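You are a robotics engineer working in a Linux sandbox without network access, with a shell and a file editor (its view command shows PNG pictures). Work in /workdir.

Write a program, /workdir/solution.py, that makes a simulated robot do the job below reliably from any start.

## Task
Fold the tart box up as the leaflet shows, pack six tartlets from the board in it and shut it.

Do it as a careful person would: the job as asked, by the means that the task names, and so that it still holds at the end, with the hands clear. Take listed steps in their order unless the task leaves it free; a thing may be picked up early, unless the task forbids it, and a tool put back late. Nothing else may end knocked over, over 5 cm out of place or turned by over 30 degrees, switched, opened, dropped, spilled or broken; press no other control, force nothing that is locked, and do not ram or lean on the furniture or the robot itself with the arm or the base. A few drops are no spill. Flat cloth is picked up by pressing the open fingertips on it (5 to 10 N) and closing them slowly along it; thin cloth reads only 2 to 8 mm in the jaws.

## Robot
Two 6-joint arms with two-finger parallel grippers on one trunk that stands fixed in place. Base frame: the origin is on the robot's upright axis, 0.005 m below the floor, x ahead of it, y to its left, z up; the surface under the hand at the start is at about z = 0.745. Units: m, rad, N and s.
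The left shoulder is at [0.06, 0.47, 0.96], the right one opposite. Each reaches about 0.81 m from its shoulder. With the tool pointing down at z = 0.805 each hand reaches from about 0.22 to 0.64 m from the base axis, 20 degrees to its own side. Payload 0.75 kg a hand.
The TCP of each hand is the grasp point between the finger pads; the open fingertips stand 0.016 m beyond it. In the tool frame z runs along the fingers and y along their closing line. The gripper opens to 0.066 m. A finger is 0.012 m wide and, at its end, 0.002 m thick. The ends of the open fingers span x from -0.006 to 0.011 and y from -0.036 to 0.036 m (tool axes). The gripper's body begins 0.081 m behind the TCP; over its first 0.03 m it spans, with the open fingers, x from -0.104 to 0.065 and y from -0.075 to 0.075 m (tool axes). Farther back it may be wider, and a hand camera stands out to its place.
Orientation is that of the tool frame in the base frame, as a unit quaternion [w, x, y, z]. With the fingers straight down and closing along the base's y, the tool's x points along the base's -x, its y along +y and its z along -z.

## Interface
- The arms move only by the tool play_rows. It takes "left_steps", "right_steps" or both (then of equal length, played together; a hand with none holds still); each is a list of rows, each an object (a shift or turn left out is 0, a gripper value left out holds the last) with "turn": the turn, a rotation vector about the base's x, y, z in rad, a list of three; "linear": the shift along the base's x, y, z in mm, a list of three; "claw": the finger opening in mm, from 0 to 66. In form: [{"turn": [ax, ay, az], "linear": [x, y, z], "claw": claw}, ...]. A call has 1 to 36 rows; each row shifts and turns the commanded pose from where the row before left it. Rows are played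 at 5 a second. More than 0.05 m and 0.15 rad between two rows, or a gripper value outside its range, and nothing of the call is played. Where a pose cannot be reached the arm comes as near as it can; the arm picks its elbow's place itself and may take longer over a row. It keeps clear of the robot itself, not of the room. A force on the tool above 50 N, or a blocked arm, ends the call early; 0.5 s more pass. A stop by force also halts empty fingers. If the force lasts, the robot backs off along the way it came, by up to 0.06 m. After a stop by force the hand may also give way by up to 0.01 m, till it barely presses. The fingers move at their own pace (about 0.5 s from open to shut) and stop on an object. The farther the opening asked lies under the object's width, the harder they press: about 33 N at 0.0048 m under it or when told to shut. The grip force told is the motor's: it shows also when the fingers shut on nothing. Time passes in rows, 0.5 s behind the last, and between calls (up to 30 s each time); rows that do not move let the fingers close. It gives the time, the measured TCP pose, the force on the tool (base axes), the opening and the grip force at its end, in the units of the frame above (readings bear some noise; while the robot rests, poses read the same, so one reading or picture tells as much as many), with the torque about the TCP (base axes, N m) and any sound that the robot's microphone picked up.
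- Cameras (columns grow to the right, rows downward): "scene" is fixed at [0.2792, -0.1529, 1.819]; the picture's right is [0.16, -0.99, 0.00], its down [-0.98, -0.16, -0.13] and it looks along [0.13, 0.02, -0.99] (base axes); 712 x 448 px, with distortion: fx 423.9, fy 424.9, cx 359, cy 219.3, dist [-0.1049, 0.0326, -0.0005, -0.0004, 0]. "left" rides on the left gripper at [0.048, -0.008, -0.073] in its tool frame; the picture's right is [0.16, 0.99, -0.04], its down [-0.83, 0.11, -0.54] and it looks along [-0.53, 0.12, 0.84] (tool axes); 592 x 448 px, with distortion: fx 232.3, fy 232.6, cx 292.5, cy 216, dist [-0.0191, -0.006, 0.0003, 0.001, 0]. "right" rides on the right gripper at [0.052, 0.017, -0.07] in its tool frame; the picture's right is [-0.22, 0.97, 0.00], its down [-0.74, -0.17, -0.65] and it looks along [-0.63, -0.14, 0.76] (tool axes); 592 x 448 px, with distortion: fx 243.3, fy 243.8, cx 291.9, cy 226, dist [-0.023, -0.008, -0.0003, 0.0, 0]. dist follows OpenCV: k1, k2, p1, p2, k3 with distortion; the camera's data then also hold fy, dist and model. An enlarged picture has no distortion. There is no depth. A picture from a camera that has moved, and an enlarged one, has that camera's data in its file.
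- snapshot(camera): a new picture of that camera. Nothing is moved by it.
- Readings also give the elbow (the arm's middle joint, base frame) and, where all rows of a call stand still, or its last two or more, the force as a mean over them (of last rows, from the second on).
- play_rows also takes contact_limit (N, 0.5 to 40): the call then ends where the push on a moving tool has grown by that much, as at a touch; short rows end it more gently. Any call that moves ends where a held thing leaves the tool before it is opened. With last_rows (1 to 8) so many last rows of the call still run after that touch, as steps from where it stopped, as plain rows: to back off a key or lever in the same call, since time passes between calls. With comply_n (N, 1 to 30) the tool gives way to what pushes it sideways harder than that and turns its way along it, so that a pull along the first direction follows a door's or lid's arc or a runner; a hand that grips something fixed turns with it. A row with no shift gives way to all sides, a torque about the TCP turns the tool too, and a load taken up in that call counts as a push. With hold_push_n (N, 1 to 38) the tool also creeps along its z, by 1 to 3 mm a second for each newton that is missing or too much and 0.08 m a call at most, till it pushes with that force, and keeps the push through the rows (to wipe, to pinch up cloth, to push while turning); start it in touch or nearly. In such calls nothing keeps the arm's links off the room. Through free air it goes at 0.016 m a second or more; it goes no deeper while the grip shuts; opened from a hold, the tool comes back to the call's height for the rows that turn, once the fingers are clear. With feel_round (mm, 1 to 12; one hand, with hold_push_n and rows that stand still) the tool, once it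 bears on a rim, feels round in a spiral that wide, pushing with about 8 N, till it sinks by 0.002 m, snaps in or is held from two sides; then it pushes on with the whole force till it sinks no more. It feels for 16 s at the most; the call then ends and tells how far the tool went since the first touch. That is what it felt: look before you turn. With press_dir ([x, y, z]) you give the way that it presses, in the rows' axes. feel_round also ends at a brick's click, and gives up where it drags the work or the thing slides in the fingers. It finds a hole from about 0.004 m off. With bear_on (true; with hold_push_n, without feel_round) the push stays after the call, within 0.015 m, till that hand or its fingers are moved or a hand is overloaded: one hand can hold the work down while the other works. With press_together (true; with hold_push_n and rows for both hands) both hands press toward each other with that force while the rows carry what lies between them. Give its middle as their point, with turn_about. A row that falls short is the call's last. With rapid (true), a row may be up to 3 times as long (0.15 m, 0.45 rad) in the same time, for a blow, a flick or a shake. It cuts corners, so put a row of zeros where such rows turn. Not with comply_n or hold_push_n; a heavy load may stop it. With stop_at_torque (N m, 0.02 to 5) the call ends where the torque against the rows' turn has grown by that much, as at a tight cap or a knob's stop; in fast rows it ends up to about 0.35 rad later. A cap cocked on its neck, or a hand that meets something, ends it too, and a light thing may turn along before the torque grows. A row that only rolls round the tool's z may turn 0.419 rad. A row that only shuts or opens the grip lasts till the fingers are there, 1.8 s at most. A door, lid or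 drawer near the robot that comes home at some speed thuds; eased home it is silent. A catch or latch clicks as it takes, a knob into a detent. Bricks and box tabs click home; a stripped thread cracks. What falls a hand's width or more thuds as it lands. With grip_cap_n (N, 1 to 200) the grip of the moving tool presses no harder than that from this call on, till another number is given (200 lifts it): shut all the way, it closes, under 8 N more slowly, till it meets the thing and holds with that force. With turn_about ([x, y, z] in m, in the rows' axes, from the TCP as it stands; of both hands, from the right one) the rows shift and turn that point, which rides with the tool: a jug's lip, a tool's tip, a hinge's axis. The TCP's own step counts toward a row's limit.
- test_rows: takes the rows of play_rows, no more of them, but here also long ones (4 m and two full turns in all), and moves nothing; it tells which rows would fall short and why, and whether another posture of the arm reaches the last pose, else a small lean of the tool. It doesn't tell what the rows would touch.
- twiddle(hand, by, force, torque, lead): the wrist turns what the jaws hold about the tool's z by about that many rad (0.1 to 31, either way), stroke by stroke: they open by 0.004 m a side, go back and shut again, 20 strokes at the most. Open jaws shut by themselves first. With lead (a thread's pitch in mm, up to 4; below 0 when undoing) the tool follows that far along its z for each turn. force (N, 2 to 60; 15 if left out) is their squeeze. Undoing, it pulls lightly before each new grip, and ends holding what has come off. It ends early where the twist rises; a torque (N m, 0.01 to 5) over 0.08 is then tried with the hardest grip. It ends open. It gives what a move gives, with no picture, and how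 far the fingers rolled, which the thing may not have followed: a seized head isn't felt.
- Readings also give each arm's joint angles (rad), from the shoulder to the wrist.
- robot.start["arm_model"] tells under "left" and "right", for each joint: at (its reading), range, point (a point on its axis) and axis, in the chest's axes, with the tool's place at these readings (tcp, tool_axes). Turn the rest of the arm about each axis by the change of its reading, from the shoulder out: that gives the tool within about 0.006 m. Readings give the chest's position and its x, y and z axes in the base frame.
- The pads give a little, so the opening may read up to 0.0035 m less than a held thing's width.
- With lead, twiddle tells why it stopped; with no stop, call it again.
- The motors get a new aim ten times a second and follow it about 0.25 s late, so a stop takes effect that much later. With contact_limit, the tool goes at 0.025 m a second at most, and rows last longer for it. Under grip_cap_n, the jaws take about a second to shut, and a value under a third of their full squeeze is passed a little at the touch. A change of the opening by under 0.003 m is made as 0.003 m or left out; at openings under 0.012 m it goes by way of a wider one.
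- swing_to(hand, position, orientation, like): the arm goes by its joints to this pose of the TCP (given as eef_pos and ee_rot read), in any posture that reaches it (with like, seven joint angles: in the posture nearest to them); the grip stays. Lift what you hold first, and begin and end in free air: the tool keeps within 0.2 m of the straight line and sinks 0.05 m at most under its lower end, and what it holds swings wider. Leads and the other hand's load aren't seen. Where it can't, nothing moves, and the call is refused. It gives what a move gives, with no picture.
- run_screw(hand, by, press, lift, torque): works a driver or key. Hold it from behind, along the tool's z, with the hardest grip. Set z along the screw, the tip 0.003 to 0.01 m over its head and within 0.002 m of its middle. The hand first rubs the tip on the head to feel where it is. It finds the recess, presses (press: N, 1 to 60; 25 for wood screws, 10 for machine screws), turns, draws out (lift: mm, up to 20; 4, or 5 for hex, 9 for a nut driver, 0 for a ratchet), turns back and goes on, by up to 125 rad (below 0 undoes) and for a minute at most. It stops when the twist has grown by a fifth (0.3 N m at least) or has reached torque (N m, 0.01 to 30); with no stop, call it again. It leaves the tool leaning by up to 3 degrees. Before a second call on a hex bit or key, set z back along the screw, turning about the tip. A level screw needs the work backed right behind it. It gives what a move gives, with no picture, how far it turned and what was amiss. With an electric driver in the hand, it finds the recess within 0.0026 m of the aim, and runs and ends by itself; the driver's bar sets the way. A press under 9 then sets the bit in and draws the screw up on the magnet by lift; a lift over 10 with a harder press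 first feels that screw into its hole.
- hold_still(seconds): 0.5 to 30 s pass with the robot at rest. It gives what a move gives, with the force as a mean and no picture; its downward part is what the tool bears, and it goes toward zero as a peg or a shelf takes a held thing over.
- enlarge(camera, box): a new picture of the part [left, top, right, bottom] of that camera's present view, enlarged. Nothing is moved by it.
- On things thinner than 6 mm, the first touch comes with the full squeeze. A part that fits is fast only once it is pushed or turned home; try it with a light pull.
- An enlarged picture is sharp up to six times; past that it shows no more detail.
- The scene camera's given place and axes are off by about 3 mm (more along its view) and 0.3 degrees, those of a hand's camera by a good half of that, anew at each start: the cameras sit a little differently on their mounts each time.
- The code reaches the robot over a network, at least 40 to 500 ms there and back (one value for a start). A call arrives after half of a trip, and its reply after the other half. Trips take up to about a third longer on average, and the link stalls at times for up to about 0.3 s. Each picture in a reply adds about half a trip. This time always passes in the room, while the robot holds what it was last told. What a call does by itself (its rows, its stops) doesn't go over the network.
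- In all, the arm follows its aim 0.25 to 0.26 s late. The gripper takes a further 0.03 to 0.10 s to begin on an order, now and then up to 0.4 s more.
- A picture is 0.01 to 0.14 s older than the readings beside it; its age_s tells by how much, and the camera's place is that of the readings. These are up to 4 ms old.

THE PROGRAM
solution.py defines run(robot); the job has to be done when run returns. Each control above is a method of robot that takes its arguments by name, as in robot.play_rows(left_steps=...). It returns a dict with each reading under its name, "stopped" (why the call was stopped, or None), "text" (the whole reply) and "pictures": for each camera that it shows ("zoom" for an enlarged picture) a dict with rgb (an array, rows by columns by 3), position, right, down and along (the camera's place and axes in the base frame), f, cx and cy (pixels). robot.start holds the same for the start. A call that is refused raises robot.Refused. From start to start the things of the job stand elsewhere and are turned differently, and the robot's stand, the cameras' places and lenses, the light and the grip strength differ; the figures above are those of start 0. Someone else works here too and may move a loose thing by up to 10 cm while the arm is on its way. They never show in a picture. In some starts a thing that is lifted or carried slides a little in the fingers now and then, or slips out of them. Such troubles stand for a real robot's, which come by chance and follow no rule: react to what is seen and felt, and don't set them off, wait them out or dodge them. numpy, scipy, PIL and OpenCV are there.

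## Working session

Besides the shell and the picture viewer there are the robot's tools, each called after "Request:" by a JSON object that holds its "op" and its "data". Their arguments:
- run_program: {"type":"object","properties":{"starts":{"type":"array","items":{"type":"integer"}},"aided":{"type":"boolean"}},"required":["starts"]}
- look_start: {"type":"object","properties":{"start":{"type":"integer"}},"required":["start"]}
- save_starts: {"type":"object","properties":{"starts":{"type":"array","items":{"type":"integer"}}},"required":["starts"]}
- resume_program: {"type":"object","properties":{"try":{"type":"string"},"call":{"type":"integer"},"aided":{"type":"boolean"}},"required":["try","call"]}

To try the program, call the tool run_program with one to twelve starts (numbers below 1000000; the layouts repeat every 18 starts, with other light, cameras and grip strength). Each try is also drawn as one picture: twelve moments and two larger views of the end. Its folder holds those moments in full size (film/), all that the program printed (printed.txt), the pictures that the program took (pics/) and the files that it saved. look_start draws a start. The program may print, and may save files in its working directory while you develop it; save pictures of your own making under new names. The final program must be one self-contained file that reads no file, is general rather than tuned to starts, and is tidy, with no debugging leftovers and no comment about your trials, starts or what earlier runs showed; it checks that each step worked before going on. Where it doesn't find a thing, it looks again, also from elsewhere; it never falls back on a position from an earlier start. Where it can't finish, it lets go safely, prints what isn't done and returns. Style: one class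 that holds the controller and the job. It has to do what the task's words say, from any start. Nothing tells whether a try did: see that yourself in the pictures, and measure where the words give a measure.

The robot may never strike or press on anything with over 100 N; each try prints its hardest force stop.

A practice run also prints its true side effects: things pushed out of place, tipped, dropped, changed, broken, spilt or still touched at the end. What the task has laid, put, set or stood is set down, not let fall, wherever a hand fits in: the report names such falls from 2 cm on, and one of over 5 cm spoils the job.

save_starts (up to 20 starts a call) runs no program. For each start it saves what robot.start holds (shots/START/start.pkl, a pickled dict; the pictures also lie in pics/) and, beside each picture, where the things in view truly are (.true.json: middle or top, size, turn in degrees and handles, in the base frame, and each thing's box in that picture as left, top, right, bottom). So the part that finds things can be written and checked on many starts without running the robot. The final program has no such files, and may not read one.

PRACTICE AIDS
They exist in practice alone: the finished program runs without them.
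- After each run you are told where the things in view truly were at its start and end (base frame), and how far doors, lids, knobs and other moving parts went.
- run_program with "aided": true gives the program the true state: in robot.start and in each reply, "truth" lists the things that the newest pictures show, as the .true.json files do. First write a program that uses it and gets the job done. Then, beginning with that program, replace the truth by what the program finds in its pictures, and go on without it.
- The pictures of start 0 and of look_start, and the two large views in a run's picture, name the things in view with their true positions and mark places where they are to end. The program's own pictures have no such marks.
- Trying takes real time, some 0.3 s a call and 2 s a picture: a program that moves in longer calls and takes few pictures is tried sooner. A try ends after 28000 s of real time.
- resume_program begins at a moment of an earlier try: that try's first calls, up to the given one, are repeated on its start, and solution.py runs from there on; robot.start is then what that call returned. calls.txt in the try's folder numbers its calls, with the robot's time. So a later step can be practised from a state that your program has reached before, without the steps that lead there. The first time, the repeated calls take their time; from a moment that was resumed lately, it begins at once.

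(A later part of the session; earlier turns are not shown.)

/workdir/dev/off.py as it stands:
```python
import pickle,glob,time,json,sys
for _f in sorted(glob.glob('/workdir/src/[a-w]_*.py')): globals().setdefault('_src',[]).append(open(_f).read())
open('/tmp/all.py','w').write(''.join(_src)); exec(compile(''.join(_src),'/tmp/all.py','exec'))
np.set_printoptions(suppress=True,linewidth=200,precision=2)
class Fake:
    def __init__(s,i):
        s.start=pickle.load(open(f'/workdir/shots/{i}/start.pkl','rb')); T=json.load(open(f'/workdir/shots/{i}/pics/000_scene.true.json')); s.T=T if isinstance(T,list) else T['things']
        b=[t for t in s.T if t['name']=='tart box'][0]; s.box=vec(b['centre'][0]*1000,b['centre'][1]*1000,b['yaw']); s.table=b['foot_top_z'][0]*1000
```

Request:
{"op": "run_program", "data": {"starts": [300,301,302,303,304,305,306,307,308,309,310,311]}}

```text
start 300: the program ran to its end; ended at 1139 s after 508 calls; force stops 0; side effects: none; picture: runs/140_start300/film.png
truly, at the start (base frame, m): tart box middle [0.401, 0.203, 0.748], turned 17.0 degrees; tartlet middle [0.444, -0.282, 0.769], turned -179.0 degrees; tart box inside top [0.4, 0.205, 0.75], turned 17.0 degrees; tartlet middle [0.501, -0.198, 0.769], turned -59.0 degrees; tartlet middle [0.411, -0.204, 0.769], turned -67.0 degrees; tartlet middle [0.58, -0.148, 0.769], turned 57.0 degrees; tartlet middle [0.498, -0.091, 0.769], turned -15.0 degrees; tartlet middle [0.424, -0.144, 0.769], turned 8.0 degrees; board middle [0.479, -0.18, 0.753], turned -45.0 degrees; tart box left front ear middle [0.319, 0.06, 0.748], turned to -0.0 degrees (shut 90.0, open 0.0); tart box left side middle [0.286, 0.168, 0.748], turned to 0.0 degrees (shut 90.0, open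 0.0); tart box front wall middle [0.433, 0.098, 0.748], turned to -0.0 degrees (shut 90.0, open 0.0); tart box wall top middle [0.441, 0.072, 0.748], turned to -0.0 degrees (shut 90.0, open 0.0); tart box inner wall middle [0.449, 0.047, 0.748], turned to 0.0 degrees (shut 90.0, open 0.0); tart box left back ear middle [0.254, 0.272, 0.748], turned to 0.0 degrees (shut 90.0, open 0.0); tart box right front ear middle [0.549, 0.131, 0.748], turned to -0.0 degrees (shut 90.0, open 0.0)
truly, at the end (base frame, m): tart box middle [0.37, 0.031, 0.748], turned 6.0 degrees; tart box inside top [0.37, 0.033, 0.75], turned 6.0 degrees
truly, parts that move: tart box left front ear turns from 90 (shut) to 0 (open) degrees: -0 at the start, -6.8 to 152.6 on the way, 89.6 at the end; tart box left side turns from 90 (shut) to 0 (open) degrees: 0 at the start, 0 to 122.7 on the way, 89.7 at the end; tart box front wall turns from 90 (shut) to 0 (open) degrees: -0 at the start, -0 to 90.8 on the way, 89.4 at the end; tart box wall top turns from 90 (shut) to 0 (open) degrees: -0 at the start, -0.2 to 97.4 on the way, 94.4 at the end; tart box inner wall turns from 90 (shut) to 0 (open) degrees: 0 at the start, 0 to 110.2 on the way, 84.8 at the end; tart box left back ear turns from 90 (shut) to 0 (open) degrees: 0 at the start, -7 to 90.5 on the way, 90.5 at the end; tart box right front ear turns from 90 (shut) to 0 (open) degrees: -0 at the start, -5.8 to 153.5 on the way, 89.6 at the end; tart box lid flap turns from 90 (shut) to 0 (open) degrees: 0 at the start, 0 to 132.7 on the way, 89.1 at the end
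The box is folded, packed and shut.

start 301: the program ran to its end; ended at 1770 s after 710 calls; force stops 0; side effects: none; picture: runs/140_start301/film.png
truly, at the start (base frame, m): tart box middle [0.41, 0.185, 0.734], turned 2.0 degrees; tartlet middle [0.46, -0.077, 0.755], turned -155.0 degrees; tart box inside top [0.41, 0.186, 0.736], turned 2.0 degrees; tartlet middle [0.536, -0.173, 0.755], turned 121.0 degrees; tartlet middle [0.547, -0.06, 0.755], turned 45.0 degrees; tartlet middle [0.446, -0.147, 0.755], turned -62.0 degrees; tartlet middle [0.377, -0.162, 0.755], turned -76.0 degrees; tartlet middle [0.396, -0.04, 0.755], turned -115.0 degrees; tart box left front ear middle [0.294, 0.068, 0.734], turned to -0.0 degrees (shut 90.0, open 0.0); tart box left side middle [0.29, 0.18, 0.734], turned to 0.0 degrees (shut 90.0, open 0.0); tart box front wall middle [0.414, 0.075, 0.734], turned to -0.0 degrees (shut 90.0, open 0.0); tart box wall top middle [0.415, 0.048, 0.734], turned to -0.0 degrees (shut 90.0, open 0.0); tart box inner wall middle [0.416, 0.021, 0.734], turned to 0.0 degrees (shut 90.0, open 0.0); board middle [0.462, -0.109, 0.739], turned -98.0 degrees; tart box left back ear middle [0.286, 0.29, 0.734], turned to 0.0 degrees (shut 90.0, open 0.0); tart box back wall middle [0.406, 0.295, 0.734], turned to -0.0 degrees (shut 90.0, open 0.0)
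truly, at the end (base frame, m): tart box middle [0.393, 0.017, 0.734], turned -2.0 degrees; tartlet middle [0.4, 0.059, 0.746], turned -47.0 degrees; tart box inside top [0.394, 0.018, 0.736], turned -2.0 degrees; tartlet middle [0.394, -0.006, 0.746], turned -116.0 degrees; tartlet middle [0.451, 0.055, 0.746], turned 7.0 degrees; tartlet middle [0.444, -0.009, 0.746], turned -22.0 degrees; tartlet middle [0.338, 0.054, 0.746], turned 23.0 degrees; tartlet middle [0.339, -0.006, 0.746], turned 37.0 degrees
truly, parts that move: tart box left front ear turns from 90 (shut) to 0 (open) degrees: -0 at the start, -1.1 to 152.3 on the way, 89.6 at the end; tart box left side turns from 90 (shut) to 0 (open) degrees: 0 at the start, 0 to 116.4 on the way, 89.2 at the end; tart box front wall turns from 90 (shut) to 0 (open) degrees: -0 at the start, -1.2 to 90.5 on the way, 89.4 at the end; tart box wall top turns from 90 (shut) to 0 (open) degrees: -0 at the start, -0.1 to 97.7 on the way, 84.5 at the end; tart box inner wall turns from 90 (shut) to 0 (open) degrees: 0 at the start, 0 to 109.3 on the way, 94.6 at the end; tart box left back ear turns from 90 (shut) to 0 (open) degrees: 0 at the start, -1.1 to 100.5 on the way, 89.4 at the end; tart box back wall turns from 90 (shut) to 0 (open) degrees: -0 at the start, -1.7 to 90.5 on the way, 61.2 at the end; tart box lid flap turns from 90 (shut) to 0 (open) degrees: 0 at the start, 0 to 143.2 on the way, 79.4 at the end
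Trouble shutting the lid: the lid springs open
Trouble shutting the lid: the finger has lost the lid's flap
Trouble shutting the lid: the finger has lost the lid's flap
Not done: shutting the lid

start 302: the program ran to its end; ended at 1333 s after 609 calls; force stops 0; side effects: none; picture: runs/140_start302/film.png
truly, at the start (base frame, m): tart box middle [0.361, 0.138, 0.742], turned -7.0 degrees; tartlet middle [0.385, -0.16, 0.763], turned 100.0 degrees; tart box inside top [0.361, 0.14, 0.744], turned -7.0 degrees; tartlet middle [0.303, -0.124, 0.763], turned -60.0 degrees; tartlet middle [0.342, -0.322, 0.763], turned -108.0 degrees; tartlet middle [0.36, -0.236, 0.763], turned 51.0 degrees; tartlet middle [0.271, -0.272, 0.763], turned 116.0 degrees; tartlet middle [0.297, -0.195, 0.763], turned 99.0 degrees; tart box wall top middle [0.344, 0.002, 0.742], turned to -0.0 degrees (shut 90.0, open 0.0); tart box inner wall middle [0.34, -0.024, 0.742], turned to 0.0 degrees (shut 90.0, open 0.0); tart box front wall middle [0.347, 0.028, 0.742], turned to -0.0 degrees (shut 90.0, open 0.0); tart box left front ear middle [0.228, 0.042, 0.742], turned to -0.0 degrees (shut 90.0, open 0.0); tart box left side middle [0.242, 0.153, 0.742], turned to 0.0 degrees (shut 90.0, open 0.0); tart box right front ear middle [0.466, 0.011, 0.742], turned to -0.0 degrees (shut 90.0, open 0.0); board middle [0.323, -0.219, 0.747], turned 170.0 degrees; tart box right side middle [0.48, 0.122, 0.742], turned to 0.0 degrees (shut 90.0, open 0.0)
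truly, at the end (base frame, m): tart box middle [0.375, 0.01, 0.742], turned -1.0 degrees; tart box inside top [0.375, 0.012, 0.744], turned -1.0 degrees; tartlet middle [0.435, 0.04, 0.754], turned -63.0 degrees; tartlet middle [0.432, -0.022, 0.754], turned -95.0 degrees; tartlet middle [0.322, 0.045, 0.754], turned 144.0 degrees; tartlet middle [0.321, -0.017, 0.754], turned 115.0 degrees; board middle [0.323, -0.219, 0.747], turned 170.0 degrees
truly, parts that move: tart box wall top turns from 90 (shut) to 0 (open) degrees: -0 at the start, -0.1 to 98.4 on the way, 93.6 at the end; tart box inner wall turns from 90 (shut) to 0 (open) degrees: 0 at the start, 0 to 110 on the way, 85.5 at the end; tart box front wall turns from 90 (shut) to 0 (open) degrees: -0 at the start, -0.4 to 90.5 on the way, 89.4 at the end; tart box left front ear turns from 90 (shut) to 0 (open) degrees: -0 at the start, -3.3 to 153 on the way, 89.6 at the end; tart box left side turns from 90 (shut) to 0 (open) degrees: 0 at the start, 0 to 125.9 on the way, 89.6 at the end; tart box right front ear turns from 90 (shut) to 0 (open) degrees: -0 at the start, -1.3 to 153.9 on the way, 89.6 at the end; tart box right side turns from 90 (shut) to 0 (open) degrees: 0 at the start, 0 to 135.1 on the way, 89.6 at the end; tart box lid flap turns from 90 (shut) to 0 (open) degrees: 0 at the start, 0 to 119.9 on the way, 86.3 at the end
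The box is folded, packed and shut.

start 303: the program ran to its end; ended at 2508 s after 1316 calls; force stops 8, the hardest at 63 N; side effects: none; picture: runs/140_start303/film.png
truly, at the start (base frame, m): tart box middle [0.407, 0.137, 0.733], turned -8.0 degrees; tartlet middle [0.531, -0.232, 0.755], turned -52.0 degrees; tart box inside top [0.408, 0.139, 0.735], turned -8.0 degrees; tartlet middle [0.598, -0.152, 0.755], turned 95.0 degrees; tartlet middle [0.498, -0.154, 0.755], turned -68.0 degrees; tartlet middle [0.621, -0.256, 0.755], turned 143.0 degrees; tartlet middle [0.533, -0.092, 0.755], turned 136.0 degrees; tartlet middle [0.664, -0.208, 0.755], turned -11.0 degrees; tart box front wall middle [0.392, 0.028, 0.733], turned to -0.0 degrees (shut 90.0, open 0.0); tart box wall top middle [0.389, 0.001, 0.733], turned to -0.0 degrees (shut 90.0, open 0.0); tart box left side middle [0.288, 0.154, 0.733], turned to 0.0 degrees (shut 90.0, open 0.0); tart box right side middle [0.526, 0.121, 0.733], turned to 0.0 degrees (shut 90.0, open 0.0); tart box inner wall middle [0.385, -0.025, 0.733], turned to 0.0 degrees (shut 90.0, open 0.0); tart box left front ear middle [0.273, 0.042, 0.733], turned to -0.0 degrees (shut 90.0, open 0.0); tart box back wall middle [0.422, 0.247, 0.733], turned to -0.0 degrees (shut 90.0, open 0.0); tart box right front ear middle [0.511, 0.01, 0.733], turned to -0.0 degrees (shut 90.0, open 0.0)
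truly, at the end (base frame, m): tart box middle [0.481, 0.182, 0.733], turned 1.0 degrees; tartlet middle [0.537, -0.237, 0.755], turned -54.0 degrees; tart box inside top [0.481, 0.183, 0.735], turned 1.0 degrees; tartlet middle [0.605, -0.158, 0.755], turned 94.0 degrees; tartlet middle [0.505, -0.159, 0.755], turned -69.0 degrees; tartlet middle [0.626, -0.262, 0.755], turned 142.0 degrees; tartlet middle [0.54, -0.097, 0.755], turned 134.0 degrees; tartlet middle [0.67, -0.215, 0.755], turned -12.0 degrees; tart box left lid wing middle [0.366, 0.398, 0.733], turned to 0.3 degrees (shut 90.0, open 0.0); tart box lid flap middle [0.474, 0.497, 0.733], turned to 0.2 degrees (shut 90.0, open 0.0)
truly, parts that move: tart box front wall turns from 90 (shut) to 0 (open) degrees: -0 at the start, -1.5 to 90.9 on the way, 89.4 at the end; tart box wall top turns from 90 (shut) to 0 (open) degrees: -0 at the start, -0 to 97.5 on the way, 81.7 at the end; tart box left side turns from 90 (shut) to 0 (open) degrees: 0 at the start, 0 to 116.2 on the way, 88.8 at the end; tart box right side turns from 90 (shut) to 0 (open) degrees: 0 at the start, 0 to 119.3 on the way, 89.2 at the end; tart box inner wall turns from 90 (shut) to 0 (open) degrees: 0 at the start, 0 to 108 on the way, 97.3 at the end; tart box left front ear turns from 90 (shut) to 0 (open) degrees: -0 at the start, -1.1 to 132.4 on the way, 89.6 at the end; tart box back wall turns from 90 (shut) to 0 (open) degrees: -0 at the start, -1.4 to 0.2 on the way, -0 at the end; tart box right front ear turns from 90 (shut) to 0 (open) degrees: -0 at the start, -1 to 152.2 on the way, 89.6 at the end
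Trouble folding the left side: stopped in row 1 (left hand): the force on the tool passed its limit at 61 N (the readings are from after the stop); the commanded pose is now the measured one
Trouble folding the right lid wing: stopped in row 1 (left hand): the force on the tool passed its limit at 53 N (the readings are from after the stop); the commanded pose is now the measured one
Trouble folding the left lid wing: stopped in row 1 (left hand): the force on the tool passed its limit at 63 N (the readings are from after the stop); the commanded pose is now the measured one
Trouble folding the left lid wing: stopped in row 1 (left hand): the force on the tool passed its limit at 61 N (the readings are from after the stop); the commanded pose is now the measured one
Trouble folding the left lid wing: stopped in row 1 (left hand): the force on the tool passed its limit at 63 N (the readings are from after the stop); the commanded pose is now the measured one
Trouble folding the back and the lid's flaps: the left lid wing won't stay folded
Trouble folding the left lid wing: stopped in row 1 (left hand): the force on the tool passed its limit at 63 N (the readings are from after the stop); the commanded pose is now the measured one
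Trouble folding the left lid wing: the left lid wing won't come up
Trouble folding the left lid wing: stopped in row 1 (left hand): the force on the tool passed its limit at 61 N (the readings are from after the stop); the commanded pose is now the measured one
Trouble folding the back and the lid's flaps: the left lid wing won't stay folded
Trouble folding the left lid wing: stopped in row 10 (left hand): the force on the tool passed its limit at 50 N (the readings are from after the stop); the commanded pose is now the measured one
Trouble folding the left lid wing: the left lid wing won't come up
Trouble folding the left lid wing: the left lid wing won't come up
Trouble folding the back and the lid's flaps: the left lid wing won't stay folded
Not done: folding the back and the lid's flaps, packing the tartlets, shutting the lid

start 304: the program ran to its end; ended at 1483 s after 687 calls; force stops 0; side effects: none; picture: runs/140_start304/film.png
truly, at the start (base frame, m): tart box middle [0.372, 0.431, 0.75], turned -5.0 degrees; tartlet middle [0.435, -0.114, 0.771], turned -11.0 degrees; tart box inside top [0.372, 0.433, 0.752], turned -5.0 degrees; tartlet middle [0.513, -0.052, 0.771], turned 74.0 degrees; tartlet middle [0.328, -0.144, 0.771], turned -139.0 degrees; tartlet middle [0.299, -0.076, 0.771], turned 89.0 degrees; tartlet middle [0.463, 0.014, 0.771], turned -50.0 degrees; tartlet middle [0.399, -0.009, 0.771], turned -6.0 degrees; board middle [0.41, -0.069, 0.755], turned -65.0 degrees; tart box inner wall middle [0.358, 0.268, 0.75], turned to 0.0 degrees (shut 90.0, open 0.0); tart box wall top middle [0.36, 0.294, 0.75], turned to -0.0 degrees (shut 90.0, open 0.0); tart box front wall middle [0.363, 0.321, 0.75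], turned to -0.0 degrees (shut 90.0, open 0.0); tart box left front ear middle [0.243, 0.329, 0.75], turned to -0.0 degrees (shut 90.0, open 0.0); tart box right front ear middle [0.482, 0.309, 0.75], turned to -0.0 degrees (shut 90.0, open 0.0); tart box left side middle [0.252, 0.441, 0.75], turned to 0.0 degrees (shut 90.0, open 0.0); tart box right side middle [0.491, 0.421, 0.75], turned to 0.0 degrees (shut 90.0, open 0.0)
truly, at the end (base frame, m): tart box middle [0.359, 0.136, 0.75], turned 7.0 degrees; tartlet middle [0.357, 0.166, 0.762], turned -4.0 degrees; tart box inside top [0.359, 0.138, 0.752], turned 7.0 degrees; tartlet middle [0.364, 0.106, 0.762], turned 105.0 degrees; tartlet middle [0.41, 0.177, 0.762], turned -5.0 degrees; tartlet middle [0.419, 0.112, 0.762], turned -64.0 degrees; tartlet middle [0.302, 0.165, 0.762], turned -102.0 degrees
truly, parts that move: tart box inner wall turns from 90 (shut) to 0 (open) degrees: 0 at the start, 0 to 109.8 on the way, 88.7 at the end; tart box wall top turns from 90 (shut) to 0 (open) degrees: -0 at the start, -0.3 to 97.1 on the way, 90.4 at the end; tart box front wall turns from 90 (shut) to 0 (open) degrees: -0 at the start, -0 to 91.6 on the way, 89.4 at the end; tart box left front ear turns from 90 (shut) to 0 (open) degrees: -0 at the start, -6.4 to 152.9 on the way, 89.6 at the end; tart box right front ear turns from 90 (shut) to 0 (open) degrees: -0 at the start, -3.9 to 153.5 on the way, 89.6 at the end; tart box left side turns from 90 (shut) to 0 (open) degrees: 0 at the start, 0 to 112.5 on the way, 89.2 at the end; tart box right side turns from 90 (shut) to 0 (open) degrees: 0 at the start, 0 to 117.1 on the way, 89.2 at the end; tart box left lid wing turns from 90 (shut) to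 0 (open) degrees: 0 at the start, 0 to 172 on the way, 93.7 at the end
Trouble folding the front wall: the box is out of reach
The box is folded, packed and shut.

start 305: the program ran to its end; ended at 1306 s after 611 calls; force stops 0; side effects: none; picture: runs/140_start305/film.png
truly, at the start (base frame, m): tart box middle [0.432, 0.257, 0.732], turned 14.0 degrees; tartlet middle [0.551, 0.006, 0.753], turned -65.0 degrees; tart box inside top [0.431, 0.258, 0.734], turned 14.0 degrees; tartlet middle [0.366, -0.059, 0.753], turned -174.0 degrees; tartlet middle [0.399, -0.138, 0.753], turned -171.0 degrees; tartlet middle [0.558, -0.094, 0.753], turned 148.0 degrees; tartlet middle [0.477, -0.106, 0.753], turned -106.0 degrees; tartlet middle [0.448, -0.043, 0.753], turned 5.0 degrees; board middle [0.474, -0.059, 0.737], turned -71.0 degrees; tart box left side middle [0.315, 0.227, 0.732], turned to 0.0 degrees (shut 90.0, open 0.0); tart box left front ear middle [0.343, 0.118, 0.732], turned to -0.0 degrees (shut 90.0, open 0.0); tart box front wall middle [0.459, 0.15, 0.732], turned to -0.0 degrees (shut 90.0, open 0.0); tart box wall top middle [0.466, 0.124, 0.732], turned to -0.0 degrees (shut 90.0, open 0.0); tart box left back ear middle [0.289, 0.333, 0.732], turned to 0.0 degrees (shut 90.0, open 0.0); tart box inner wall middle [0.472, 0.098, 0.732], turned to 0.0 degrees (shut 90.0, open 0.0); tart box back wall middle [0.405, 0.363, 0.732], turned to -0.0 degrees (shut 90.0, open 0.0)
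truly, at the end (base frame, m): tart box middle [0.364, 0.1, 0.732], turned 10.0 degrees; tartlet middle [0.355, 0.132, 0.744], turned -69.0 degrees; tartlet middle [0.411, 0.146, 0.744], turned -35.0 degrees; tartlet middle [0.424, 0.082, 0.744], turned -113.0 degrees; tartlet middle [0.303, 0.12, 0.744], turned -165.0 degrees
truly, parts that move: tart box left side turns from 90 (shut) to 0 (open) degrees: 0 at the start, 0 to 114.2 on the way, 89.1 at the end; tart box left front ear turns from 90 (shut) to 0 (open) degrees: -0 at the start, -1.1 to 128.1 on the way, 89.6 at the end; tart box front wall turns from 90 (shut) to 0 (open) degrees: -0 at the start, -0.9 to 90.5 on the way, 89.4 at the end; tart box wall top turns from 90 (shut) to 0 (open) degrees: -0 at the start, -0.1 to 97.9 on the way, 87.3 at the end; tart box left back ear turns from 90 (shut) to 0 (open) degrees: 0 at the start, -1.1 to 90.7 on the way, 90 at the end; tart box inner wall turns from 90 (shut) to 0 (open) degrees: 0 at the start, 0 to 108.6 on the way, 91.8 at the end; tart box back wall turns from 90 (shut) to 0 (open) degrees: -0 at the start, -1.9 to 90.6 on the way, 90.5 at the end; tart box lid flap turns from 90 (shut) to 0 (open) degrees: 0 at the start, 0 to 120.1 on the way, 88.9 at the end
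The box is folded, packed and shut.

start 306: the program ran to its end; ended at 1485 s after 593 calls; force stops 2, the hardest at 54 N; side effects: none; picture: runs/140_start306/film.png
truly, at the start (base frame, m): tart box middle [0.489, 0.026, 0.746], turned 1.0 degrees; tartlet middle [0.425, -0.313, 0.768], turned 105.0 degrees; tart box inside top [0.489, 0.028, 0.748], turned 1.0 degrees; tartlet middle [0.349, -0.245, 0.768], turned 62.0 degrees; tartlet middle [0.51, -0.229, 0.768], turned 155.0 degrees; tartlet middle [0.356, -0.321, 0.768], turned 125.0 degrees; tartlet middle [0.518, -0.314, 0.768], turned 135.0 degrees; tartlet middle [0.426, -0.248, 0.768], turned 60.0 degrees; tart box left side middle [0.369, 0.024, 0.746], turned to 0.0 degrees (shut 90.0, open 0.0); tart box left front ear middle [0.372, -0.089, 0.746], turned to -0.0 degrees (shut 90.0, open 0.0); tart box left back ear middle [0.366, 0.133, 0.746], turned to 0.0 degrees (shut 90.0, open 0.0); tart box front wall middle [0.491, -0.084, 0.746], turned to -0.0 degrees (shut 90.0, open 0.0); tart box wall top middle [0.492, -0.111, 0.746], turned to -0.0 degrees (shut 90.0, open 0.0); board middle [0.438, -0.294, 0.751], turned 87.0 degrees; tart box back wall middle [0.486, 0.137, 0.746], turned to -0.0 degrees (shut 90.0, open 0.0); tart box inner wall middle [0.493, -0.137, 0.746], turned to 0.0 degrees (shut 90.0, open 0.0)
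truly, at the end (base frame, m): tart box middle [0.386, -0.06, 0.746], turned 0.0 degrees; tart box inside top [0.386, -0.058, 0.748], turned 0.0 degrees; board middle [0.438, -0.294, 0.751], turned 87.0 degrees
truly, parts that move: tart box left side turns from 90 (shut) to 0 (open) degrees: 0 at the start, 0 to 111.1 on the way, 89 at the end; tart box left front ear turns from 90 (shut) to 0 (open) degrees: -0 at the start, -1.1 to 152.8 on the way, 89.6 at the end; tart box left back ear turns from 90 (shut) to 0 (open) degrees: 0 at the start, -1.1 to 90.4 on the way, 90.1 at the end; tart box front wall turns from 90 (shut) to 0 (open) degrees: -0 at the start, -0 to 90.2 on the way, 89.4 at the end; tart box wall top turns from 90 (shut) to 0 (open) degrees: -0 at the start, -0.1 to 97.9 on the way, 83.6 at the end; tart box back wall turns from 90 (shut) to 0 (open) degrees: -0 at the start, -1.8 to 90.5 on the way, 90.5 at the end; tart box inner wall turns from 90 (shut) to 0 (open) degrees: 0 at the start, 0 to 109.2 on the way, 95.4 at the end; tart box left lid wing turns from 90 (shut) to 0 (open) degrees: 0 at the start, 0 to 172 on the way, 95.3 at the end
Trouble folding the right side: stopped in row 1 (left hand): the force on the tool passed its limit at 52 N (the readings are from after the stop); the commanded pose is now the measured one
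Trouble folding the lid flap: stopped in row 1 (left hand): the force on the tool passed its limit at 54 N (the readings are from after the stop); the commanded pose is now the measured one
The box is folded, packed and shut.

start 307: the program ran to its end; ended at 1436 s after 587 calls; force stops 2, the hardest at 51 N; side effects: none; picture: runs/140_start307/film.png
truly, at the start (base frame, m): tart box middle [0.391, 0.235, 0.742], turned 10.0 degrees; tartlet middle [0.488, -0.198, 0.763], turned -54.0 degrees; tart box inside top [0.391, 0.237, 0.743], turned 10.0 degrees; tartlet middle [0.394, -0.262, 0.763], turned 91.0 degrees; tartlet middle [0.463, -0.292, 0.763], turned -55.0 degrees; tartlet middle [0.383, -0.202, 0.763], turned 24.0 degrees; tartlet middle [0.312, -0.253, 0.763], turned -78.0 degrees; tartlet middle [0.317, -0.185, 0.763], turned 72.0 degrees; tart box left front ear middle [0.292, 0.104, 0.742], turned to -0.0 degrees (shut 90.0, open 0.0); tart box wall top middle [0.415, 0.1, 0.742], turned to -0.0 degrees (shut 90.0, open 0.0); tart box inner wall middle [0.419, 0.074, 0.742], turned to 0.0 degrees (shut 90.0, open 0.0); tart box front wall middle [0.41, 0.127, 0.742], turned to -0.0 degrees (shut 90.0, open 0.0); tart box left side middle [0.273, 0.215, 0.742], turned to 0.0 degrees (shut 90.0, open 0.0); tart box right front ear middle [0.529, 0.145, 0.742], turned to -0.0 degrees (shut 90.0, open 0.0); tart box right side middle [0.51, 0.256, 0.742], turned to 0.0 degrees (shut 90.0, open 0.0); board middle [0.388, -0.228, 0.746], turned 83.0 degrees
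truly, at the end (base frame, m): tart box middle [0.389, -0.041, 0.742], turned 0.0 degrees
truly, parts that move: tart box left front ear turns from 90 (shut) to 0 (open) degrees: -0 at the start, -1.1 to 152 on the way, 89.6 at the end; tart box wall top turns from 90 (shut) to 0 (open) degrees: -0 at the start, -0.1 to 97.8 on the way, 94.7 at the end; tart box inner wall turns from 90 (shut) to 0 (open) degrees: 0 at the start, 0 to 109.2 on the way, 84.4 at the end; tart box front wall turns from 90 (shut) to 0 (open) degrees: -0 at the start, -0.6 to 90.6 on the way, 89.4 at the end; tart box left side turns from 90 (shut) to 0 (open) degrees: 0 at the start, 0 to 115.8 on the way, 89.7 at the end; tart box right front ear turns from 90 (shut) to 0 (open) degrees: -0 at the start, -1 to 152.3 on the way, 89.6 at the end; tart box right side turns from 90 (shut) to 0 (open) degrees: 0 at the start, 0 to 110.9 on the way, 90.4 at the end; tart box lid flap turns from 90 (shut) to 0 (open) degrees: 0 at the start, 0 to 143.4 on the way, 89 at the end
Trouble folding the right side: stopped in row 7 (left hand): the force on the tool passed its limit at 50 N (the readings are from after the stop); the commanded pose is now the measured one
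Trouble folding the right lid wing: stopped in row 1 (left hand): the force on the tool passed its limit at 51 N (the readings are from after the stop); the commanded pose is now the measured one
The box is folded, packed and shut.

start 308: the program ran to its end; ended at 2100 s after 903 calls; force stops 1, the hardest at 52 N; side effects: none; picture: runs/140_start308/film.png
truly, at the start (base frame, m): tart box middle [0.428, 0.078, 0.745], turned -5.0 degrees; tartlet middle [0.35, -0.295, 0.766], turned 111.0 degrees; tart box inside top [0.428, 0.08, 0.747], turned -5.0 degrees; tartlet middle [0.441, -0.308, 0.766], turned 89.0 degrees; tartlet middle [0.535, -0.261, 0.766], turned 9.0 degrees; tartlet middle [0.457, -0.24, 0.766], turned 149.0 degrees; tartlet middle [0.39, -0.235, 0.766], turned -42.0 degrees; tartlet middle [0.519, -0.362, 0.766], turned 107.0 degrees; tart box left front ear middle [0.298, -0.022, 0.745], turned to -0.0 degrees (shut 90.0, open 0.0); tart box left side middle [0.308, 0.089, 0.745], turned to 0.0 degrees (shut 90.0, open 0.0); tart box front wall middle [0.417, -0.032, 0.745], turned to -0.0 degrees (shut 90.0, open 0.0); tart box wall top middle [0.415, -0.058, 0.745], turned to -0.0 degrees (shut 90.0, open 0.0); tart box inner wall middle [0.412, -0.085, 0.745], turned to 0.0 degrees (shut 90.0, open 0.0); tart box left back ear middle [0.318, 0.199, 0.745], turned to 0.0 degrees (shut 90.0, open 0.0); board middle [0.453, -0.285, 0.75], turned -111.0 degrees; tart box right front ear middle [0.537, -0.045, 0.745], turned to -0.0 degrees (shut 90.0, open 0.0)
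truly, at the end (base frame, m): tart box middle [0.56, 0.026, 0.745], turned -8.0 degrees; tartlet middle [0.35, -0.295, 0.766], turned 111.0 degrees; tart box inside top [0.56, 0.027, 0.747], turned -8.0 degrees; tartlet middle [0.441, -0.308, 0.766], turned 89.0 degrees; tartlet middle [0.535, -0.261, 0.766], turned 9.0 degrees; tartlet middle [0.457, -0.24, 0.766], turned 149.0 degrees; tartlet middle [0.39, -0.235, 0.766], turned -42.0 degrees; tartlet middle [0.519, -0.362, 0.766], turned 107.0 degrees; board middle [0.453, -0.285, 0.75], turned -111.0 degrees
truly, parts that move: tart box left front ear turns from 90 (shut) to 0 (open) degrees: -0 at the start, -0 to 0.7 on the way, 0.6 at the end; tart box left side turns from 90 (shut) to 0 (open) degrees: 0 at the start, -0.1 to 30.4 on the way, 10.3 at the end; tart box front wall turns from 90 (shut) to 0 (open) degrees: -0 at the start, -0 to 0.4 on the way, -0 at the end; tart box wall top turns from 90 (shut) to 0 (open) degrees: -0 at the start, -0 to -0 on the way, 0 at the end; tart box inner wall turns from 90 (shut) to 0 (open) degrees: 0 at the start, 0 to 0 on the way, 0 at the end; tart box left back ear turns from 90 (shut) to 0 (open) degrees: 0 at the start, 0 to 1 on the way, 0.9 at the end; tart box right front ear turns from 90 (shut) to 0 (open) degrees: -0 at the start, -0 to -0 on the way, -0 at the end; tart box lid flap turns from 90 (shut) to 0 (open) degrees: 0 at the start, 0 to 0 on the way, 0 at the end
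Trouble folding the left side: the left side won't come up
Trouble folding the left side: the left side won't come up
Trouble folding the left side: the left side won't come up
Trouble folding the sides: the left side won't stay folded
Trouble folding the left side: the left side won't come up
Trouble folding the left side: the left side won't come up
Trouble folding the left side: the left arm can't reach there
Trouble folding the sides: the left side won't stay folded
Trouble folding the left side: the left arm can't reach there
Trouble folding the left side: stopped in row 5 (left hand): the force on the tool passed its limit at 52 N (the readings are from after the stop); the commanded pose is now the measured one
Trouble folding the left side: the left arm can't reach there
Trouble folding the sides: the left side won't stay folded
Not done: folding the sides, folding the front ears, folding the front wall, folding the back and the lid's flaps, packing the tartlets, shutting the lid

start 309: the program ran to its end; ended at 1613 s after 781 calls; force stops 1, the hardest at 53 N; side effects: tart board was pushed out of place; picture: runs/140_start309/film.png
truly, at the start (base frame, m): tart box middle [0.477, 0.079, 0.749], turned -29.0 degrees; tartlet middle [0.32, -0.295, 0.77], turned -119.0 degrees; tart box inside top [0.477, 0.08, 0.751], turned -29.0 degrees; tartlet middle [0.516, -0.2, 0.77], turned 80.0 degrees; tartlet middle [0.324, -0.182, 0.77], turned -155.0 degrees; tartlet middle [0.397, -0.282, 0.77], turned 29.0 degrees; tartlet middle [0.413, -0.222, 0.77], turned -170.0 degrees; tartlet middle [0.501, -0.28, 0.77], turned 15.0 degrees; board middle [0.411, -0.25, 0.754], turned 87.0 degrees; tart box left front ear middle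 [0.317, 0.04, 0.749], turned to -0.0 degrees (shut 90.0, open 0.0); tart box left side middle [0.372, 0.138, 0.749], turned to 0.0 degrees (shut 90.0, open 0.0); tart box front wall middle [0.422, -0.017, 0.749], turned to -0.0 degrees (shut 90.0, open 0.0); tart box wall top middle [0.409, -0.041, 0.749], turned to -0.0 degrees (shut 90.0, open 0.0); tart box inner wall middle [0.396, -0.064, 0.749], turned to 0.0 degrees (shut 90.0, open 0.0); tart box left back ear middle [0.426, 0.233, 0.749], turned to 0.0 degrees (shut 90.0, open 0.0); tart box right front ear middle [0.526, -0.078, 0.749], turned to -0.0 degrees (shut 90.0, open 0.0)
truly, at the end (base frame, m): tart box middle [0.379, -0.142, 0.749], turned 3.0 degrees; tartlet middle [0.372, -0.175, 0.761], turned 82.0 degrees; tartlet middle [0.431, -0.171, 0.761], turned 34.0 degrees; tartlet middle [0.316, -0.176, 0.761], turned -116.0 degrees; board middle [0.41, -0.314, 0.754], turned 93.0 degrees; tart box wall top middle [0.384, -0.226, 0.796], turned to 87.3 degrees (shut 90.0, open 0.0); tart box front wall middle [0.384, -0.229, 0.773], turned to 89.4 degrees (shut 90.0, open 0.0); tart box inner wall middle [0.384, -0.222, 0.773], turned to 91.8 degrees (shut 90.0, open 0.0)
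truly, parts that move: tart box left front ear turns from 90 (shut) to 0 (open) degrees: -0 at the start, -1.1 to 149.8 on the way, 89.6 at the end; tart box left side turns from 90 (shut) to 0 (open) degrees: 0 at the start, -0.1 to 133.3 on the way, 89.5 at the end; tart box front wall turns from 90 (shut) to 0 (open) degrees: -0 at the start, -0 to 90.7 on the way, 89.4 at the end; tart box wall top turns from 90 (shut) to 0 (open) degrees: -0 at the start, -0.1 to 97.8 on the way, 87.3 at the end; tart box inner wall turns from 90 (shut) to 0 (open) degrees: 0 at the start, 0 to 108.1 on the way, 91.8 at the end; tart box left back ear turns from 90 (shut) to 0 (open) degrees: 0 at the start, -1.1 to 90 on the way, 89.3 at the end; tart box right front ear turns from 90 (shut) to 0 (open) degrees: -0 at the start, -1.1 to 152 on the way, 89.6 at the end; tart box left lid wing turns from 90 (shut) to 0 (open) degrees: 0 at the start, 0 to 171.8 on the way, 90.9 at the end
Trouble folding the left side: the left side won't come up
Trouble folding the left lid wing: stopped in row 10 (left hand): the force on the tool passed its limit at 53 N (the readings are from after the stop); the commanded pose is now the measured one
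Trouble shutting the lid: the lid springs open
Trouble shutting the lid: the finger has lost the lid's flap
Trouble shutting the lid: the finger has lost the lid's flap
Not done: shutting the lid

start 310: the program ran to its end; ended at 1667 s after 732 calls; force stops 0; side effects: none; picture: runs/140_start310/film.png
truly, at the start (base frame, m): tart box middle [0.302, 0.248, 0.744], turned 10.0 degrees; tartlet middle [0.395, -0.201, 0.765], turned 38.0 degrees; tart box inside top [0.302, 0.25, 0.745], turned 10.0 degrees; tartlet middle [0.413, -0.115, 0.765], turned 165.0 degrees; tartlet middle [0.329, -0.15, 0.765], turned 87.0 degrees; tartlet middle [0.358, 0.02, 0.765], turned -49.0 degrees; tartlet middle [0.442, -0.004, 0.765], turned 171.0 degrees; tartlet middle [0.354, -0.091, 0.765], turned 77.0 degrees; board middle [0.384, -0.094, 0.748], turned -12.0 degrees; tart box front wall middle [0.322, 0.14, 0.744], turned to -0.0 degrees (shut 90.0, open 0.0); tart box right side middle [0.42, 0.27, 0.744], turned to 0.0 degrees (shut 90.0, open 0.0); tart box right front ear middle [0.44, 0.159, 0.744], turned to -0.0 degrees (shut 90.0, open 0.0); tart box wall top middle [0.327, 0.113, 0.744], turned to -0.0 degrees (shut 90.0, open 0.0); tart box inner wall middle [0.331, 0.087, 0.744], turned to 0.0 degrees (shut 90.0, open 0.0); tart box back wall middle [0.282, 0.357, 0.744], turned to -0.0 degrees (shut 90.0, open 0.0); tart box right back ear middle [0.4, 0.378, 0.744], turned to 0.0 degrees (shut 90.0, open 0.0)
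truly, at the end (base frame, m): tart box middle [0.384, 0.143, 0.744], turned 0.0 degrees; tartlet middle [0.387, 0.178, 0.756], turned 11.0 degrees; tart box inside top [0.384, 0.145, 0.745], turned 0.0 degrees; tartlet middle [0.442, 0.179, 0.756], turned 138.0 degrees; tartlet middle [0.439, 0.117, 0.756], turned -149.0 degrees; tartlet middle [0.326, 0.176, 0.756], turned -2.0 degrees; tartlet middle [0.328, 0.113, 0.756], turned 86.0 degrees
truly, parts that move: tart box front wall turns from 90 (shut) to 0 (open) degrees: -0 at the start, -1.4 to 90.6 on the way, 89.4 at the end; tart box right side turns from 90 (shut) to 0 (open) degrees: 0 at the start, 0 to 123.5 on the way, 89.3 at the end; tart box right front ear turns from 90 (shut) to 0 (open) degrees: -0 at the start, -2.1 to 142.8 on the way, 89.6 at the end; tart box wall top turns from 90 (shut) to 0 (open) degrees: -0 at the start, -0.1 to 97.6 on the way, 90.9 at the end; tart box inner wall turns from 90 (shut) to 0 (open) degrees: 0 at the start, 0 to 108.7 on the way, 88.2 at the end; tart box back wall turns from 90 (shut) to 0 (open) degrees: -0 at the start, -1.8 to 90.5 on the way, 89.7 at the end; tart box right back ear turns from 90 (shut) to 0 (open) degrees: 0 at the start, -2.4 to 90.9 on the way, 90.6 at the end; tart box lid flap turns from 90 (shut) to 0 (open) degrees: 0 at the start, 0 to 114 on the way, 86.4 at the end
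The box is folded, packed and shut.

start 311: the program ran to its end; ended at 1181 s after 559 calls; force stops 0; side effects: none; picture: runs/140_start311/film.png
truly, at the start (base frame, m): tart box middle [0.286, 0.109, 0.734], turned -36.0 degrees; tartlet middle [0.385, -0.242, 0.755], turned 152.0 degrees; tart box inside top [0.287, 0.111, 0.736], turned -36.0 degrees; tartlet middle [0.428, -0.147, 0.755], turned -44.0 degrees; tartlet middle [0.32, -0.139, 0.755], turned -173.0 degrees; tartlet middle [0.399, -0.319, 0.755], turned 9.0 degrees; tartlet middle [0.307, -0.242, 0.755], turned 176.0 degrees; tartlet middle [0.319, -0.306, 0.755], turned 71.0 degrees; tart box right side middle [0.383, 0.039, 0.734], turned to 0.0 degrees (shut 90.0, open 0.0); tart box right front ear middle [0.316, -0.052, 0.734], turned to -0.0 degrees (shut 90.0, open 0.0); tart box front wall middle [0.221, 0.02, 0.734], turned to -0.0 degrees (shut 90.0, open 0.0); tart box right back ear middle [0.447, 0.127, 0.734], turned to 0.0 degrees (shut 90.0, open 0.0); board middle [0.358, -0.232, 0.739], turned -8.0 degrees; tart box wall top middle [0.205, -0.001, 0.734], turned to -0.0 degrees (shut 90.0, open 0.0); tart box back wall middle [0.351, 0.198, 0.734], turned to -0.0 degrees (shut 90.0, open 0.0); tart box inner wall middle [0.189, -0.023, 0.734], turned to 0.0 degrees (shut 90.0, open 0.0)
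truly, at the end (base frame, m): tart box middle [0.37, -0.011, 0.734], turned -1.0 degrees; tart box inside top [0.37, -0.009, 0.736], turned -1.0 degrees; board middle [0.358, -0.233, 0.739], turned -8.0 degrees
truly, parts that move: tart box right side turns from 90 (shut) to 0 (open) degrees: 0 at the start, 0 to 122.6 on the way, 89.3 at the end; tart box right front ear turns from 90 (shut) to 0 (open) degrees: -0 at the start, -1.1 to 152 on the way, 89.6 at the end; tart box front wall turns from 90 (shut) to 0 (open) degrees: -0 at the start, -1.3 to 90.4 on the way, 89.4 at the end; tart box right back ear turns from 90 (shut) to 0 (open) degrees: 0 at the start, -1.2 to 90.1 on the way, 90 at the end; tart box wall top turns from 90 (shut) to 0 (open) degrees: -0 at the start, -0.1 to 97.3 on the way, 87.7 at the end; tart box back wall turns from 90 (shut) to 0 (open) degrees: -0 at the start, -1.8 to 90.5 on the way, 90.5 at the end; tart box inner wall turns from 90 (shut) to 0 (open) degrees: 0 at the start, 0 to 108.1 on the way, 91.4 at the end; tart box left lid wing turns from 90 (shut) to 0 (open) degrees: 0 at the start, 0 to 172 on the way, 93.3 at the end
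The box is folded, packed and shut.
```

```bash
cd /workdir; cat dev/harness.py; cat dev/x2.py dev/x7.py dev/ov.py dev/lift.py; ls runs/140_start301 runs/140_start301/pics | head -30
```

```text
import zlib, pickle, builtins, traceback, time
np.set_printoptions(suppress=True, linewidth=200, precision=1)
_f=open('out.txt','w')
def print(*a): builtins.print(*a,file=_f,flush=True)
_s=lambda a,k=1:'('+' '.join('%.*f'%(k,x) for x in a)+')'
_n=lambda n:''.join(w[0] for w in n.split())
class Dev(TartBoxJob):
    def __init__(s,robot):
        s.n=0; s.T={}; s.log=[]; s.tips={h:0 for h in HANDS}; s.shown={}; s.t0=None; s.quiet=False; s.looking=None; s.take(robot.start); super().__init__(robot)
    def take(s,r):
        for t in r.get('truth',[]):
            if t['name']!='tartlet': s.T[t['name'].replace('tart box ','')]=t
        N={t['name']:t for t in r.get('truth',[])}
        if 'tart box lid' in N and 'tart box' in N and 'tart box back wall' not in N:
            b=N['tart box']; d=(np.array(N['tart box lid']['pivot'])-b['centre'])*1000@about(Z,b['yaw']); s.T['back wall']=dict(now=bearing((d[1]-86.5,d[2]-b['tilt']*1.5))-b['tilt'])
        if 'truth' in r: s.fresh=[t['name'].replace('tart box ','') for t in r['truth']]; s.tarts=[t for t in r['truth'] if t['name']=='tartlet']
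    def call(s,c,**k):
        s.n+=1; r=super().call(c,**k); s.take(r)
        if c!='snapshot' and c!='enlarge':
            extra=[l for l in r['text'].split('\n') if not l.startswith(('time','left_','right_','chest','left joints','right joints','stops so far','head pan'))]
            if extra: print('  !!',[e[:200] for e in extra])
        return r
    def tbox(s):
        b=s.T['tart box']; t=vec(b['centre'][0]*1000,b['centre'][1]*1000,b['yaw'])
        if s.t0 is None: s.t0=s.box-t
        return t+s.t0
    def truth(s):
        if not s.T: return ''
        d=s.tbox()-s.box; now={'box':(_s(np.r_[d[:2]@about(Z,s.box[2])[:2,:2],d[2]],0) if abs(d).max()>1.6 else '0')+('tilt%g'%s.T['tart box']['tilt'] if s.T['tart box']['tilt'] else '')}
        now.update({_n(n):'%.0f'%(round(t['now'])+0.) for n,t in s.T.items() if 'now' in t})
        o=' '.join('%s=%s'%kv for kv in now.items() if s.shown.get(kv[0],'0')!=kv[1]); s.shown=now; return o
    def sync(s,box=True):
        s.angles.update({n:t['now'] for n,t in s.T.items() if n in s.angles})
        if box: s.box=s.tbox()
    def move(s,left=(),right=(),**k):
        import sys; fr=sys._getframe(1); n=s.n
        while fr.f_code.co_name in ('settle','travel','follow'): fr=fr.f_back
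        tag=fr.f_code.co_name; K=SPLIT.get(tag)
        if K and (not len(left) or not len(right)):
            for i in range(0,max(len(left),len(right)),K): s.move1(tag,left[i:i+K],right[i:i+K],**k)
        else: s.move1(tag,left,right,**k)
    def move1(s,tag,left,right,**k):
        n=s.n
        try: super().move(left,right,**k)
        finally:
            for h,w in zip(HANDS,(left,right)):
                if len(w): SERVO.append((s.n,tag,h,s.joints(h,*s.wanted[h]),s.motors(h),s.heading[h].copy(),s.lead[h].copy(),s.push[h],s.reading[h+'_contact_force']))
            o='%d %s:'%(s.n,tag); c,B=s.box_frame()
            for h,w in zip(HANDS,(left,right)):
                if not len(w):
                    if tag in SPLIT and s.push[h].any(): o+=' %sF%s'%(h[0],_s(s.reading[h+'_contact_force']@B,0))
                    continue
                p,R=s.pose(h); g=s.gap(h); sd=np.sign(w[-1]['tip'][1]); tp=lambda k:_s((p+R@vec(3,k*(g/2+1),16)-c)@B)
                o+=' %s%s%s F%s g%.1f/%.0f'%(h[0].upper(),tp(sd),tp(-sd) if sd else '',_s(s.reading[h+'_contact_force']@B,0),g,s.reading[h+'_grip_force'])+(' z%s y%s'%(_s(R[:,2]@B,2),_s(R[:,1]@B,2)) if tag in SPLIT else '')
            if s.n>n and not s.quiet and tag not in QUIET: print(o,s.truth())
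    def picture(s,camera,reply=None):
        p=super().picture(camera,reply)
        if reply is not s.robot.start: s.log.append(dict(n=s.n,pic={k:v for k,v in p.items() if k not in('smooth','rgb')},png=cv2.imencode('.png',p['rgb'])[1],state=s.state(),look=s.looking,motors={h:s.motors(h) for h in HANDS},gaps={h:s.gap(h) for h in HANDS}))
        return p
    def state(s): return pickle.loads(pickle.dumps({k:v for k,v in s.__dict__.items() if k not in('overview','robot','log','reading','heights','room','support','board')}))
    def close_up(s,*a):
        p=super().close_up(*a)
        if s.looking and AIDED: s.sync(False)
        return p
    def look(s,*a,**k):
        b=s.box.copy(); an=dict(s.angles); s.looking=(s.n,a,k)
        if AIDED: s.sync(False)
        try: r=super().look(*a,**k)
        finally: s.looking=None
        d=s.box-b
        print('%d look'%s.n,_s(np.r_[d[:2]@about(Z,b[2])[:2,:2],d[2]],0),' '.join('%s~%.0f'%(_n(n),s.angles[n]) for n in dict(a[0] if a else ())),'%d/%d'%s.counts,s.truth())
        if AIDED:
            s.sync(False); d=s.tbox()-s.box
            if abs(d).max()>4: s.sync()
        return r
    def find_blank(s):
        super().find_blank()
        if s.T: s.t0=None; s.tbox()
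    def mark(s,name): open('state_%s.pkl'%name,'wb').write(zlib.compress(pickle.dumps({**s.state(),**{k:np.minimum(s.__dict__[k],250).astype(s.__dict__[k].dtype).round() for k in ('heights','support','board') if k in s.__dict__},'stage':name}))); print('== mark',name,s.n,'t=%.0f'%s.reading['time'])
SERVO=[]; SPLIT={}
QUIET={'calibrate','park','hover','hold_down','approach','lift_off','carry','release_box','hold_box','transfer','bring','hover','bend','crease','fold_front_ear','seat_far_ear','fold_back_ears','raise_back_wall'}
STATE=None; AIDED=True
def run(robot):
    extra=not {'scene','zoom'}&set(robot.start.get('pictures',()))
    if extra: robot.start={**robot.start,**robot.hold_still(seconds=0.5),**robot.snapshot(camera='scene')}
    g=Dev(robot)
    if STATE: g.__dict__.update(pickle.loads(zlib.decompress(STATE))); g.__dict__.pop('room',0); g.n+=2*extra; g.take(robot.start); g.overview=g.picture('scene')
    try: exp(g)
    except Trouble as e: print('TROUBLE',e,[f.name for f in traceback.extract_tb(e.__traceback__)])
    except Exception: print(traceback.format_exc()[-700:])
    finally: g.mark('end'); pickle.dump(g.log,open('log.pkl','wb')); pickle.dump(SERVO,open('servo.pkl','wb'))
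AIDED=False
QUIET|={'let_go','tuck_lid_flap'}
def exp(g):
    if g.stage=='packed':
        b=g.lower_lid()
        def boom(s,h): raise Trouble('x')
        Dev.lag=boom
        try: g.tuck_lid_flap(b)
        except Trouble as e: print(e)
        del Dev.lag
        g.move(right=[shifted(g.here("right"),Y*9,push=Y*9)]); g.let_go(); g.call('hold_still',seconds=3); g.mark('sprung')
    g.attempt('lid',g.shut_lid)
AIDED=False
QUIET|={'trial','lift_edge'}
def show(g,name,flap):
    c,B=g.box_frame(g.tbox()); p,R=g.pose('left'); gap=g.gap('left'); o=flap['out']
    A,Bt=[(p+R@vec(3,k*(gap/2+1),16)-c)@B for k in (-flap['sense'],flap['sense'])]; F=g.reading['left_contact_force']@B
    print('  A %.1f %.1f B %.1f %.1f pull %.0f P %.0f g %.1f/%.0f ang %.1f slid %.0f'%(A@o,A[2],Bt@o,Bt[2],F@o,F[2],gap,g.reading['left_grip_force'],g.T[name]['now'],(g.tbox()-g.box)[:2]@(B@o)[:2]))
def trial(g,name,squeeze,pull,parts,P=38):
    flap=g.flap(name); below=g.straddle(flap,16,0,0,66); g.hover('left',below['tcp'],[below['axes'][:,1]],150); g.look({name:15},['left']); g.angles[name]=0
    print('trial',squeeze,pull,'skew',flap['skew'])
    inside=63.5-flap['length']; steps=g.prying(flap,inside,29)
    pinch=lambda step,press=P,pull=pull: g.straddle(flap,inside,CARD,*step[:2],48,press,pull)
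    g.hold_down(flap,inside,steps[0][0],14); show(g,name,flap)
    g.move([pinch(steps[0],14,1)]*8,grip_cap_n=6); show(g,name,flap); g.picture('left')
    v=1.0
    for k,part in enumerate([[1],[1],[1,1,1]]+parts):
        g.vigour['left']=v
        g.move([pinch(steps[i]) for i in part],grip_cap_n=squeeze if k>1 else 6); show(g,name,flap); g.picture('left')
        v=min(v+(43-np.linalg.norm(g.reading['left_contact_force']))/50,1.8)
        if g.reading['left_grip_force']<2: break
    g.vigour['left']=1
    g.move(g.easing(flap,inside,steps[part[-1]][0],26)); g.lift_off(flap,inside,steps[part[-1]][0]); print('rest',g.T[name]['now'])
def exp(g):
    one=[[2,3],[4],[5],[6],[7],[8]]
    for sq,pull in ((11,8),(16,8),(21,8)):
        trial(g,'left side',sq,pull,one)
exec(open('/workdir/dev/off.py').read())
def pic(e):
    p=dict(e['pic']); p['rgb']=cv2.imdecode(e['png'],1); p['smooth']=cv2.GaussianBlur(p['rgb'].astype(np.float32),(0,0),.7); return p
def job(e,start=0):
    j=TartBoxJob(Fake(start%18)); j.__dict__.update(pickle.loads(pickle.dumps(e['state']))); return j,pic(e)
def draw(j,p,k=1):
    o=cv2.resize(p['rgb'],None,fx=k,fy=k,interpolation=cv2.INTER_CUBIC); eye,ax=j.seen_from_box(j.camera(p)); m=match_outline(p,eye,ax,j.angles,5)
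    if m:
        P=project(p,(place_points(panel_frames(j.angles),m['panel'],m['flat'])-eye)@ax)
        for u,v in zip(P,m['pixel']): cv2.circle(o,tuple(np.round((v+.5)*k-.5).astype(int).tolist()),1,(0,0,255),-1); cv2.circle(o,tuple(np.round((u+.5)*k-.5).astype(int).tolist()),1,(255,0,0),-1)
    return o
def logs(run): return {e['n']:e for e in pickle.load(open(glob.glob(f'/workdir/runs/{run}/log.pkl')[0],'rb'))}
def sheet(tiles,cols,k=1,out='/tmp/m.png'):
    h=max(t.shape[0] for t in tiles); w=max(t.shape[1] for t in tiles); im=np.zeros((-(-len(tiles)//cols)*h,cols*w,3),np.uint8)
    for i,t in enumerate(tiles): im[i//cols*h:i//cols*h+t.shape[0],i%cols*w:i%cols*w+t.shape[1]]=t
    cv2.imwrite(out,cv2.resize(im[...,::-1],None,fx=k,fy=k,interpolation=cv2.INTER_AREA if k<1 else cv2.INTER_CUBIC))
# digest of lift_edge tries: python3 dev/lift.py 136 [v]
import sys,glob,re
for d in sorted(glob.glob('/workdir/runs/%s*'%sys.argv[1])):
    tries=[]; st={}; prev=''
    for l in open(d+'/out.txt'):
        st.update(re.findall(r' (\w+)=(-?\d+)',l))
        m=re.match(r'(\d+) lift_edge: L\((\S+) (\S+) (\S+)\).* F\((\S+) (\S+) (\S+)\) g(\S+)/(\d+)',l)
        if m:
            x,y=float(m[2]),float(m[3]); n='lf' if y>265 and abs(x)<60 else ('l' if x<0 else 'r')+('lw' if y>120 else 's')
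            if prev!='lift': tries.append([n,[]])
            tries[-1][1].append((int(m[1]),int(st.get(n,0)),int(m[7]),int(m[9]))); prev='lift'
        elif '!!' not in l: prev=''
    o='';ln=''
    for n,t in tries:
        o+=(' | '+n if n!=ln else '')+' %d'%max(a[1] for a in t[:-1] or t); ln=n
    print(d.split('start')[1]+o[:260])
runs/140_start301:
calls.txt
film
film.png
pics
printed.txt
solution.py

runs/140_start301/pics:
000_left.json
000_left.png
000_right.json
000_right.png
000_scene.json
000_scene.png
005_scene.json
005_scene.png
006_scene.json
006_scene.png
007_zoom.json
007_zoom.png
008_scene.json
008_scene.png
011_left.json
011_left.png
013_left.json
013_left.png
016_left.json
016_left.png
018_left.json
```

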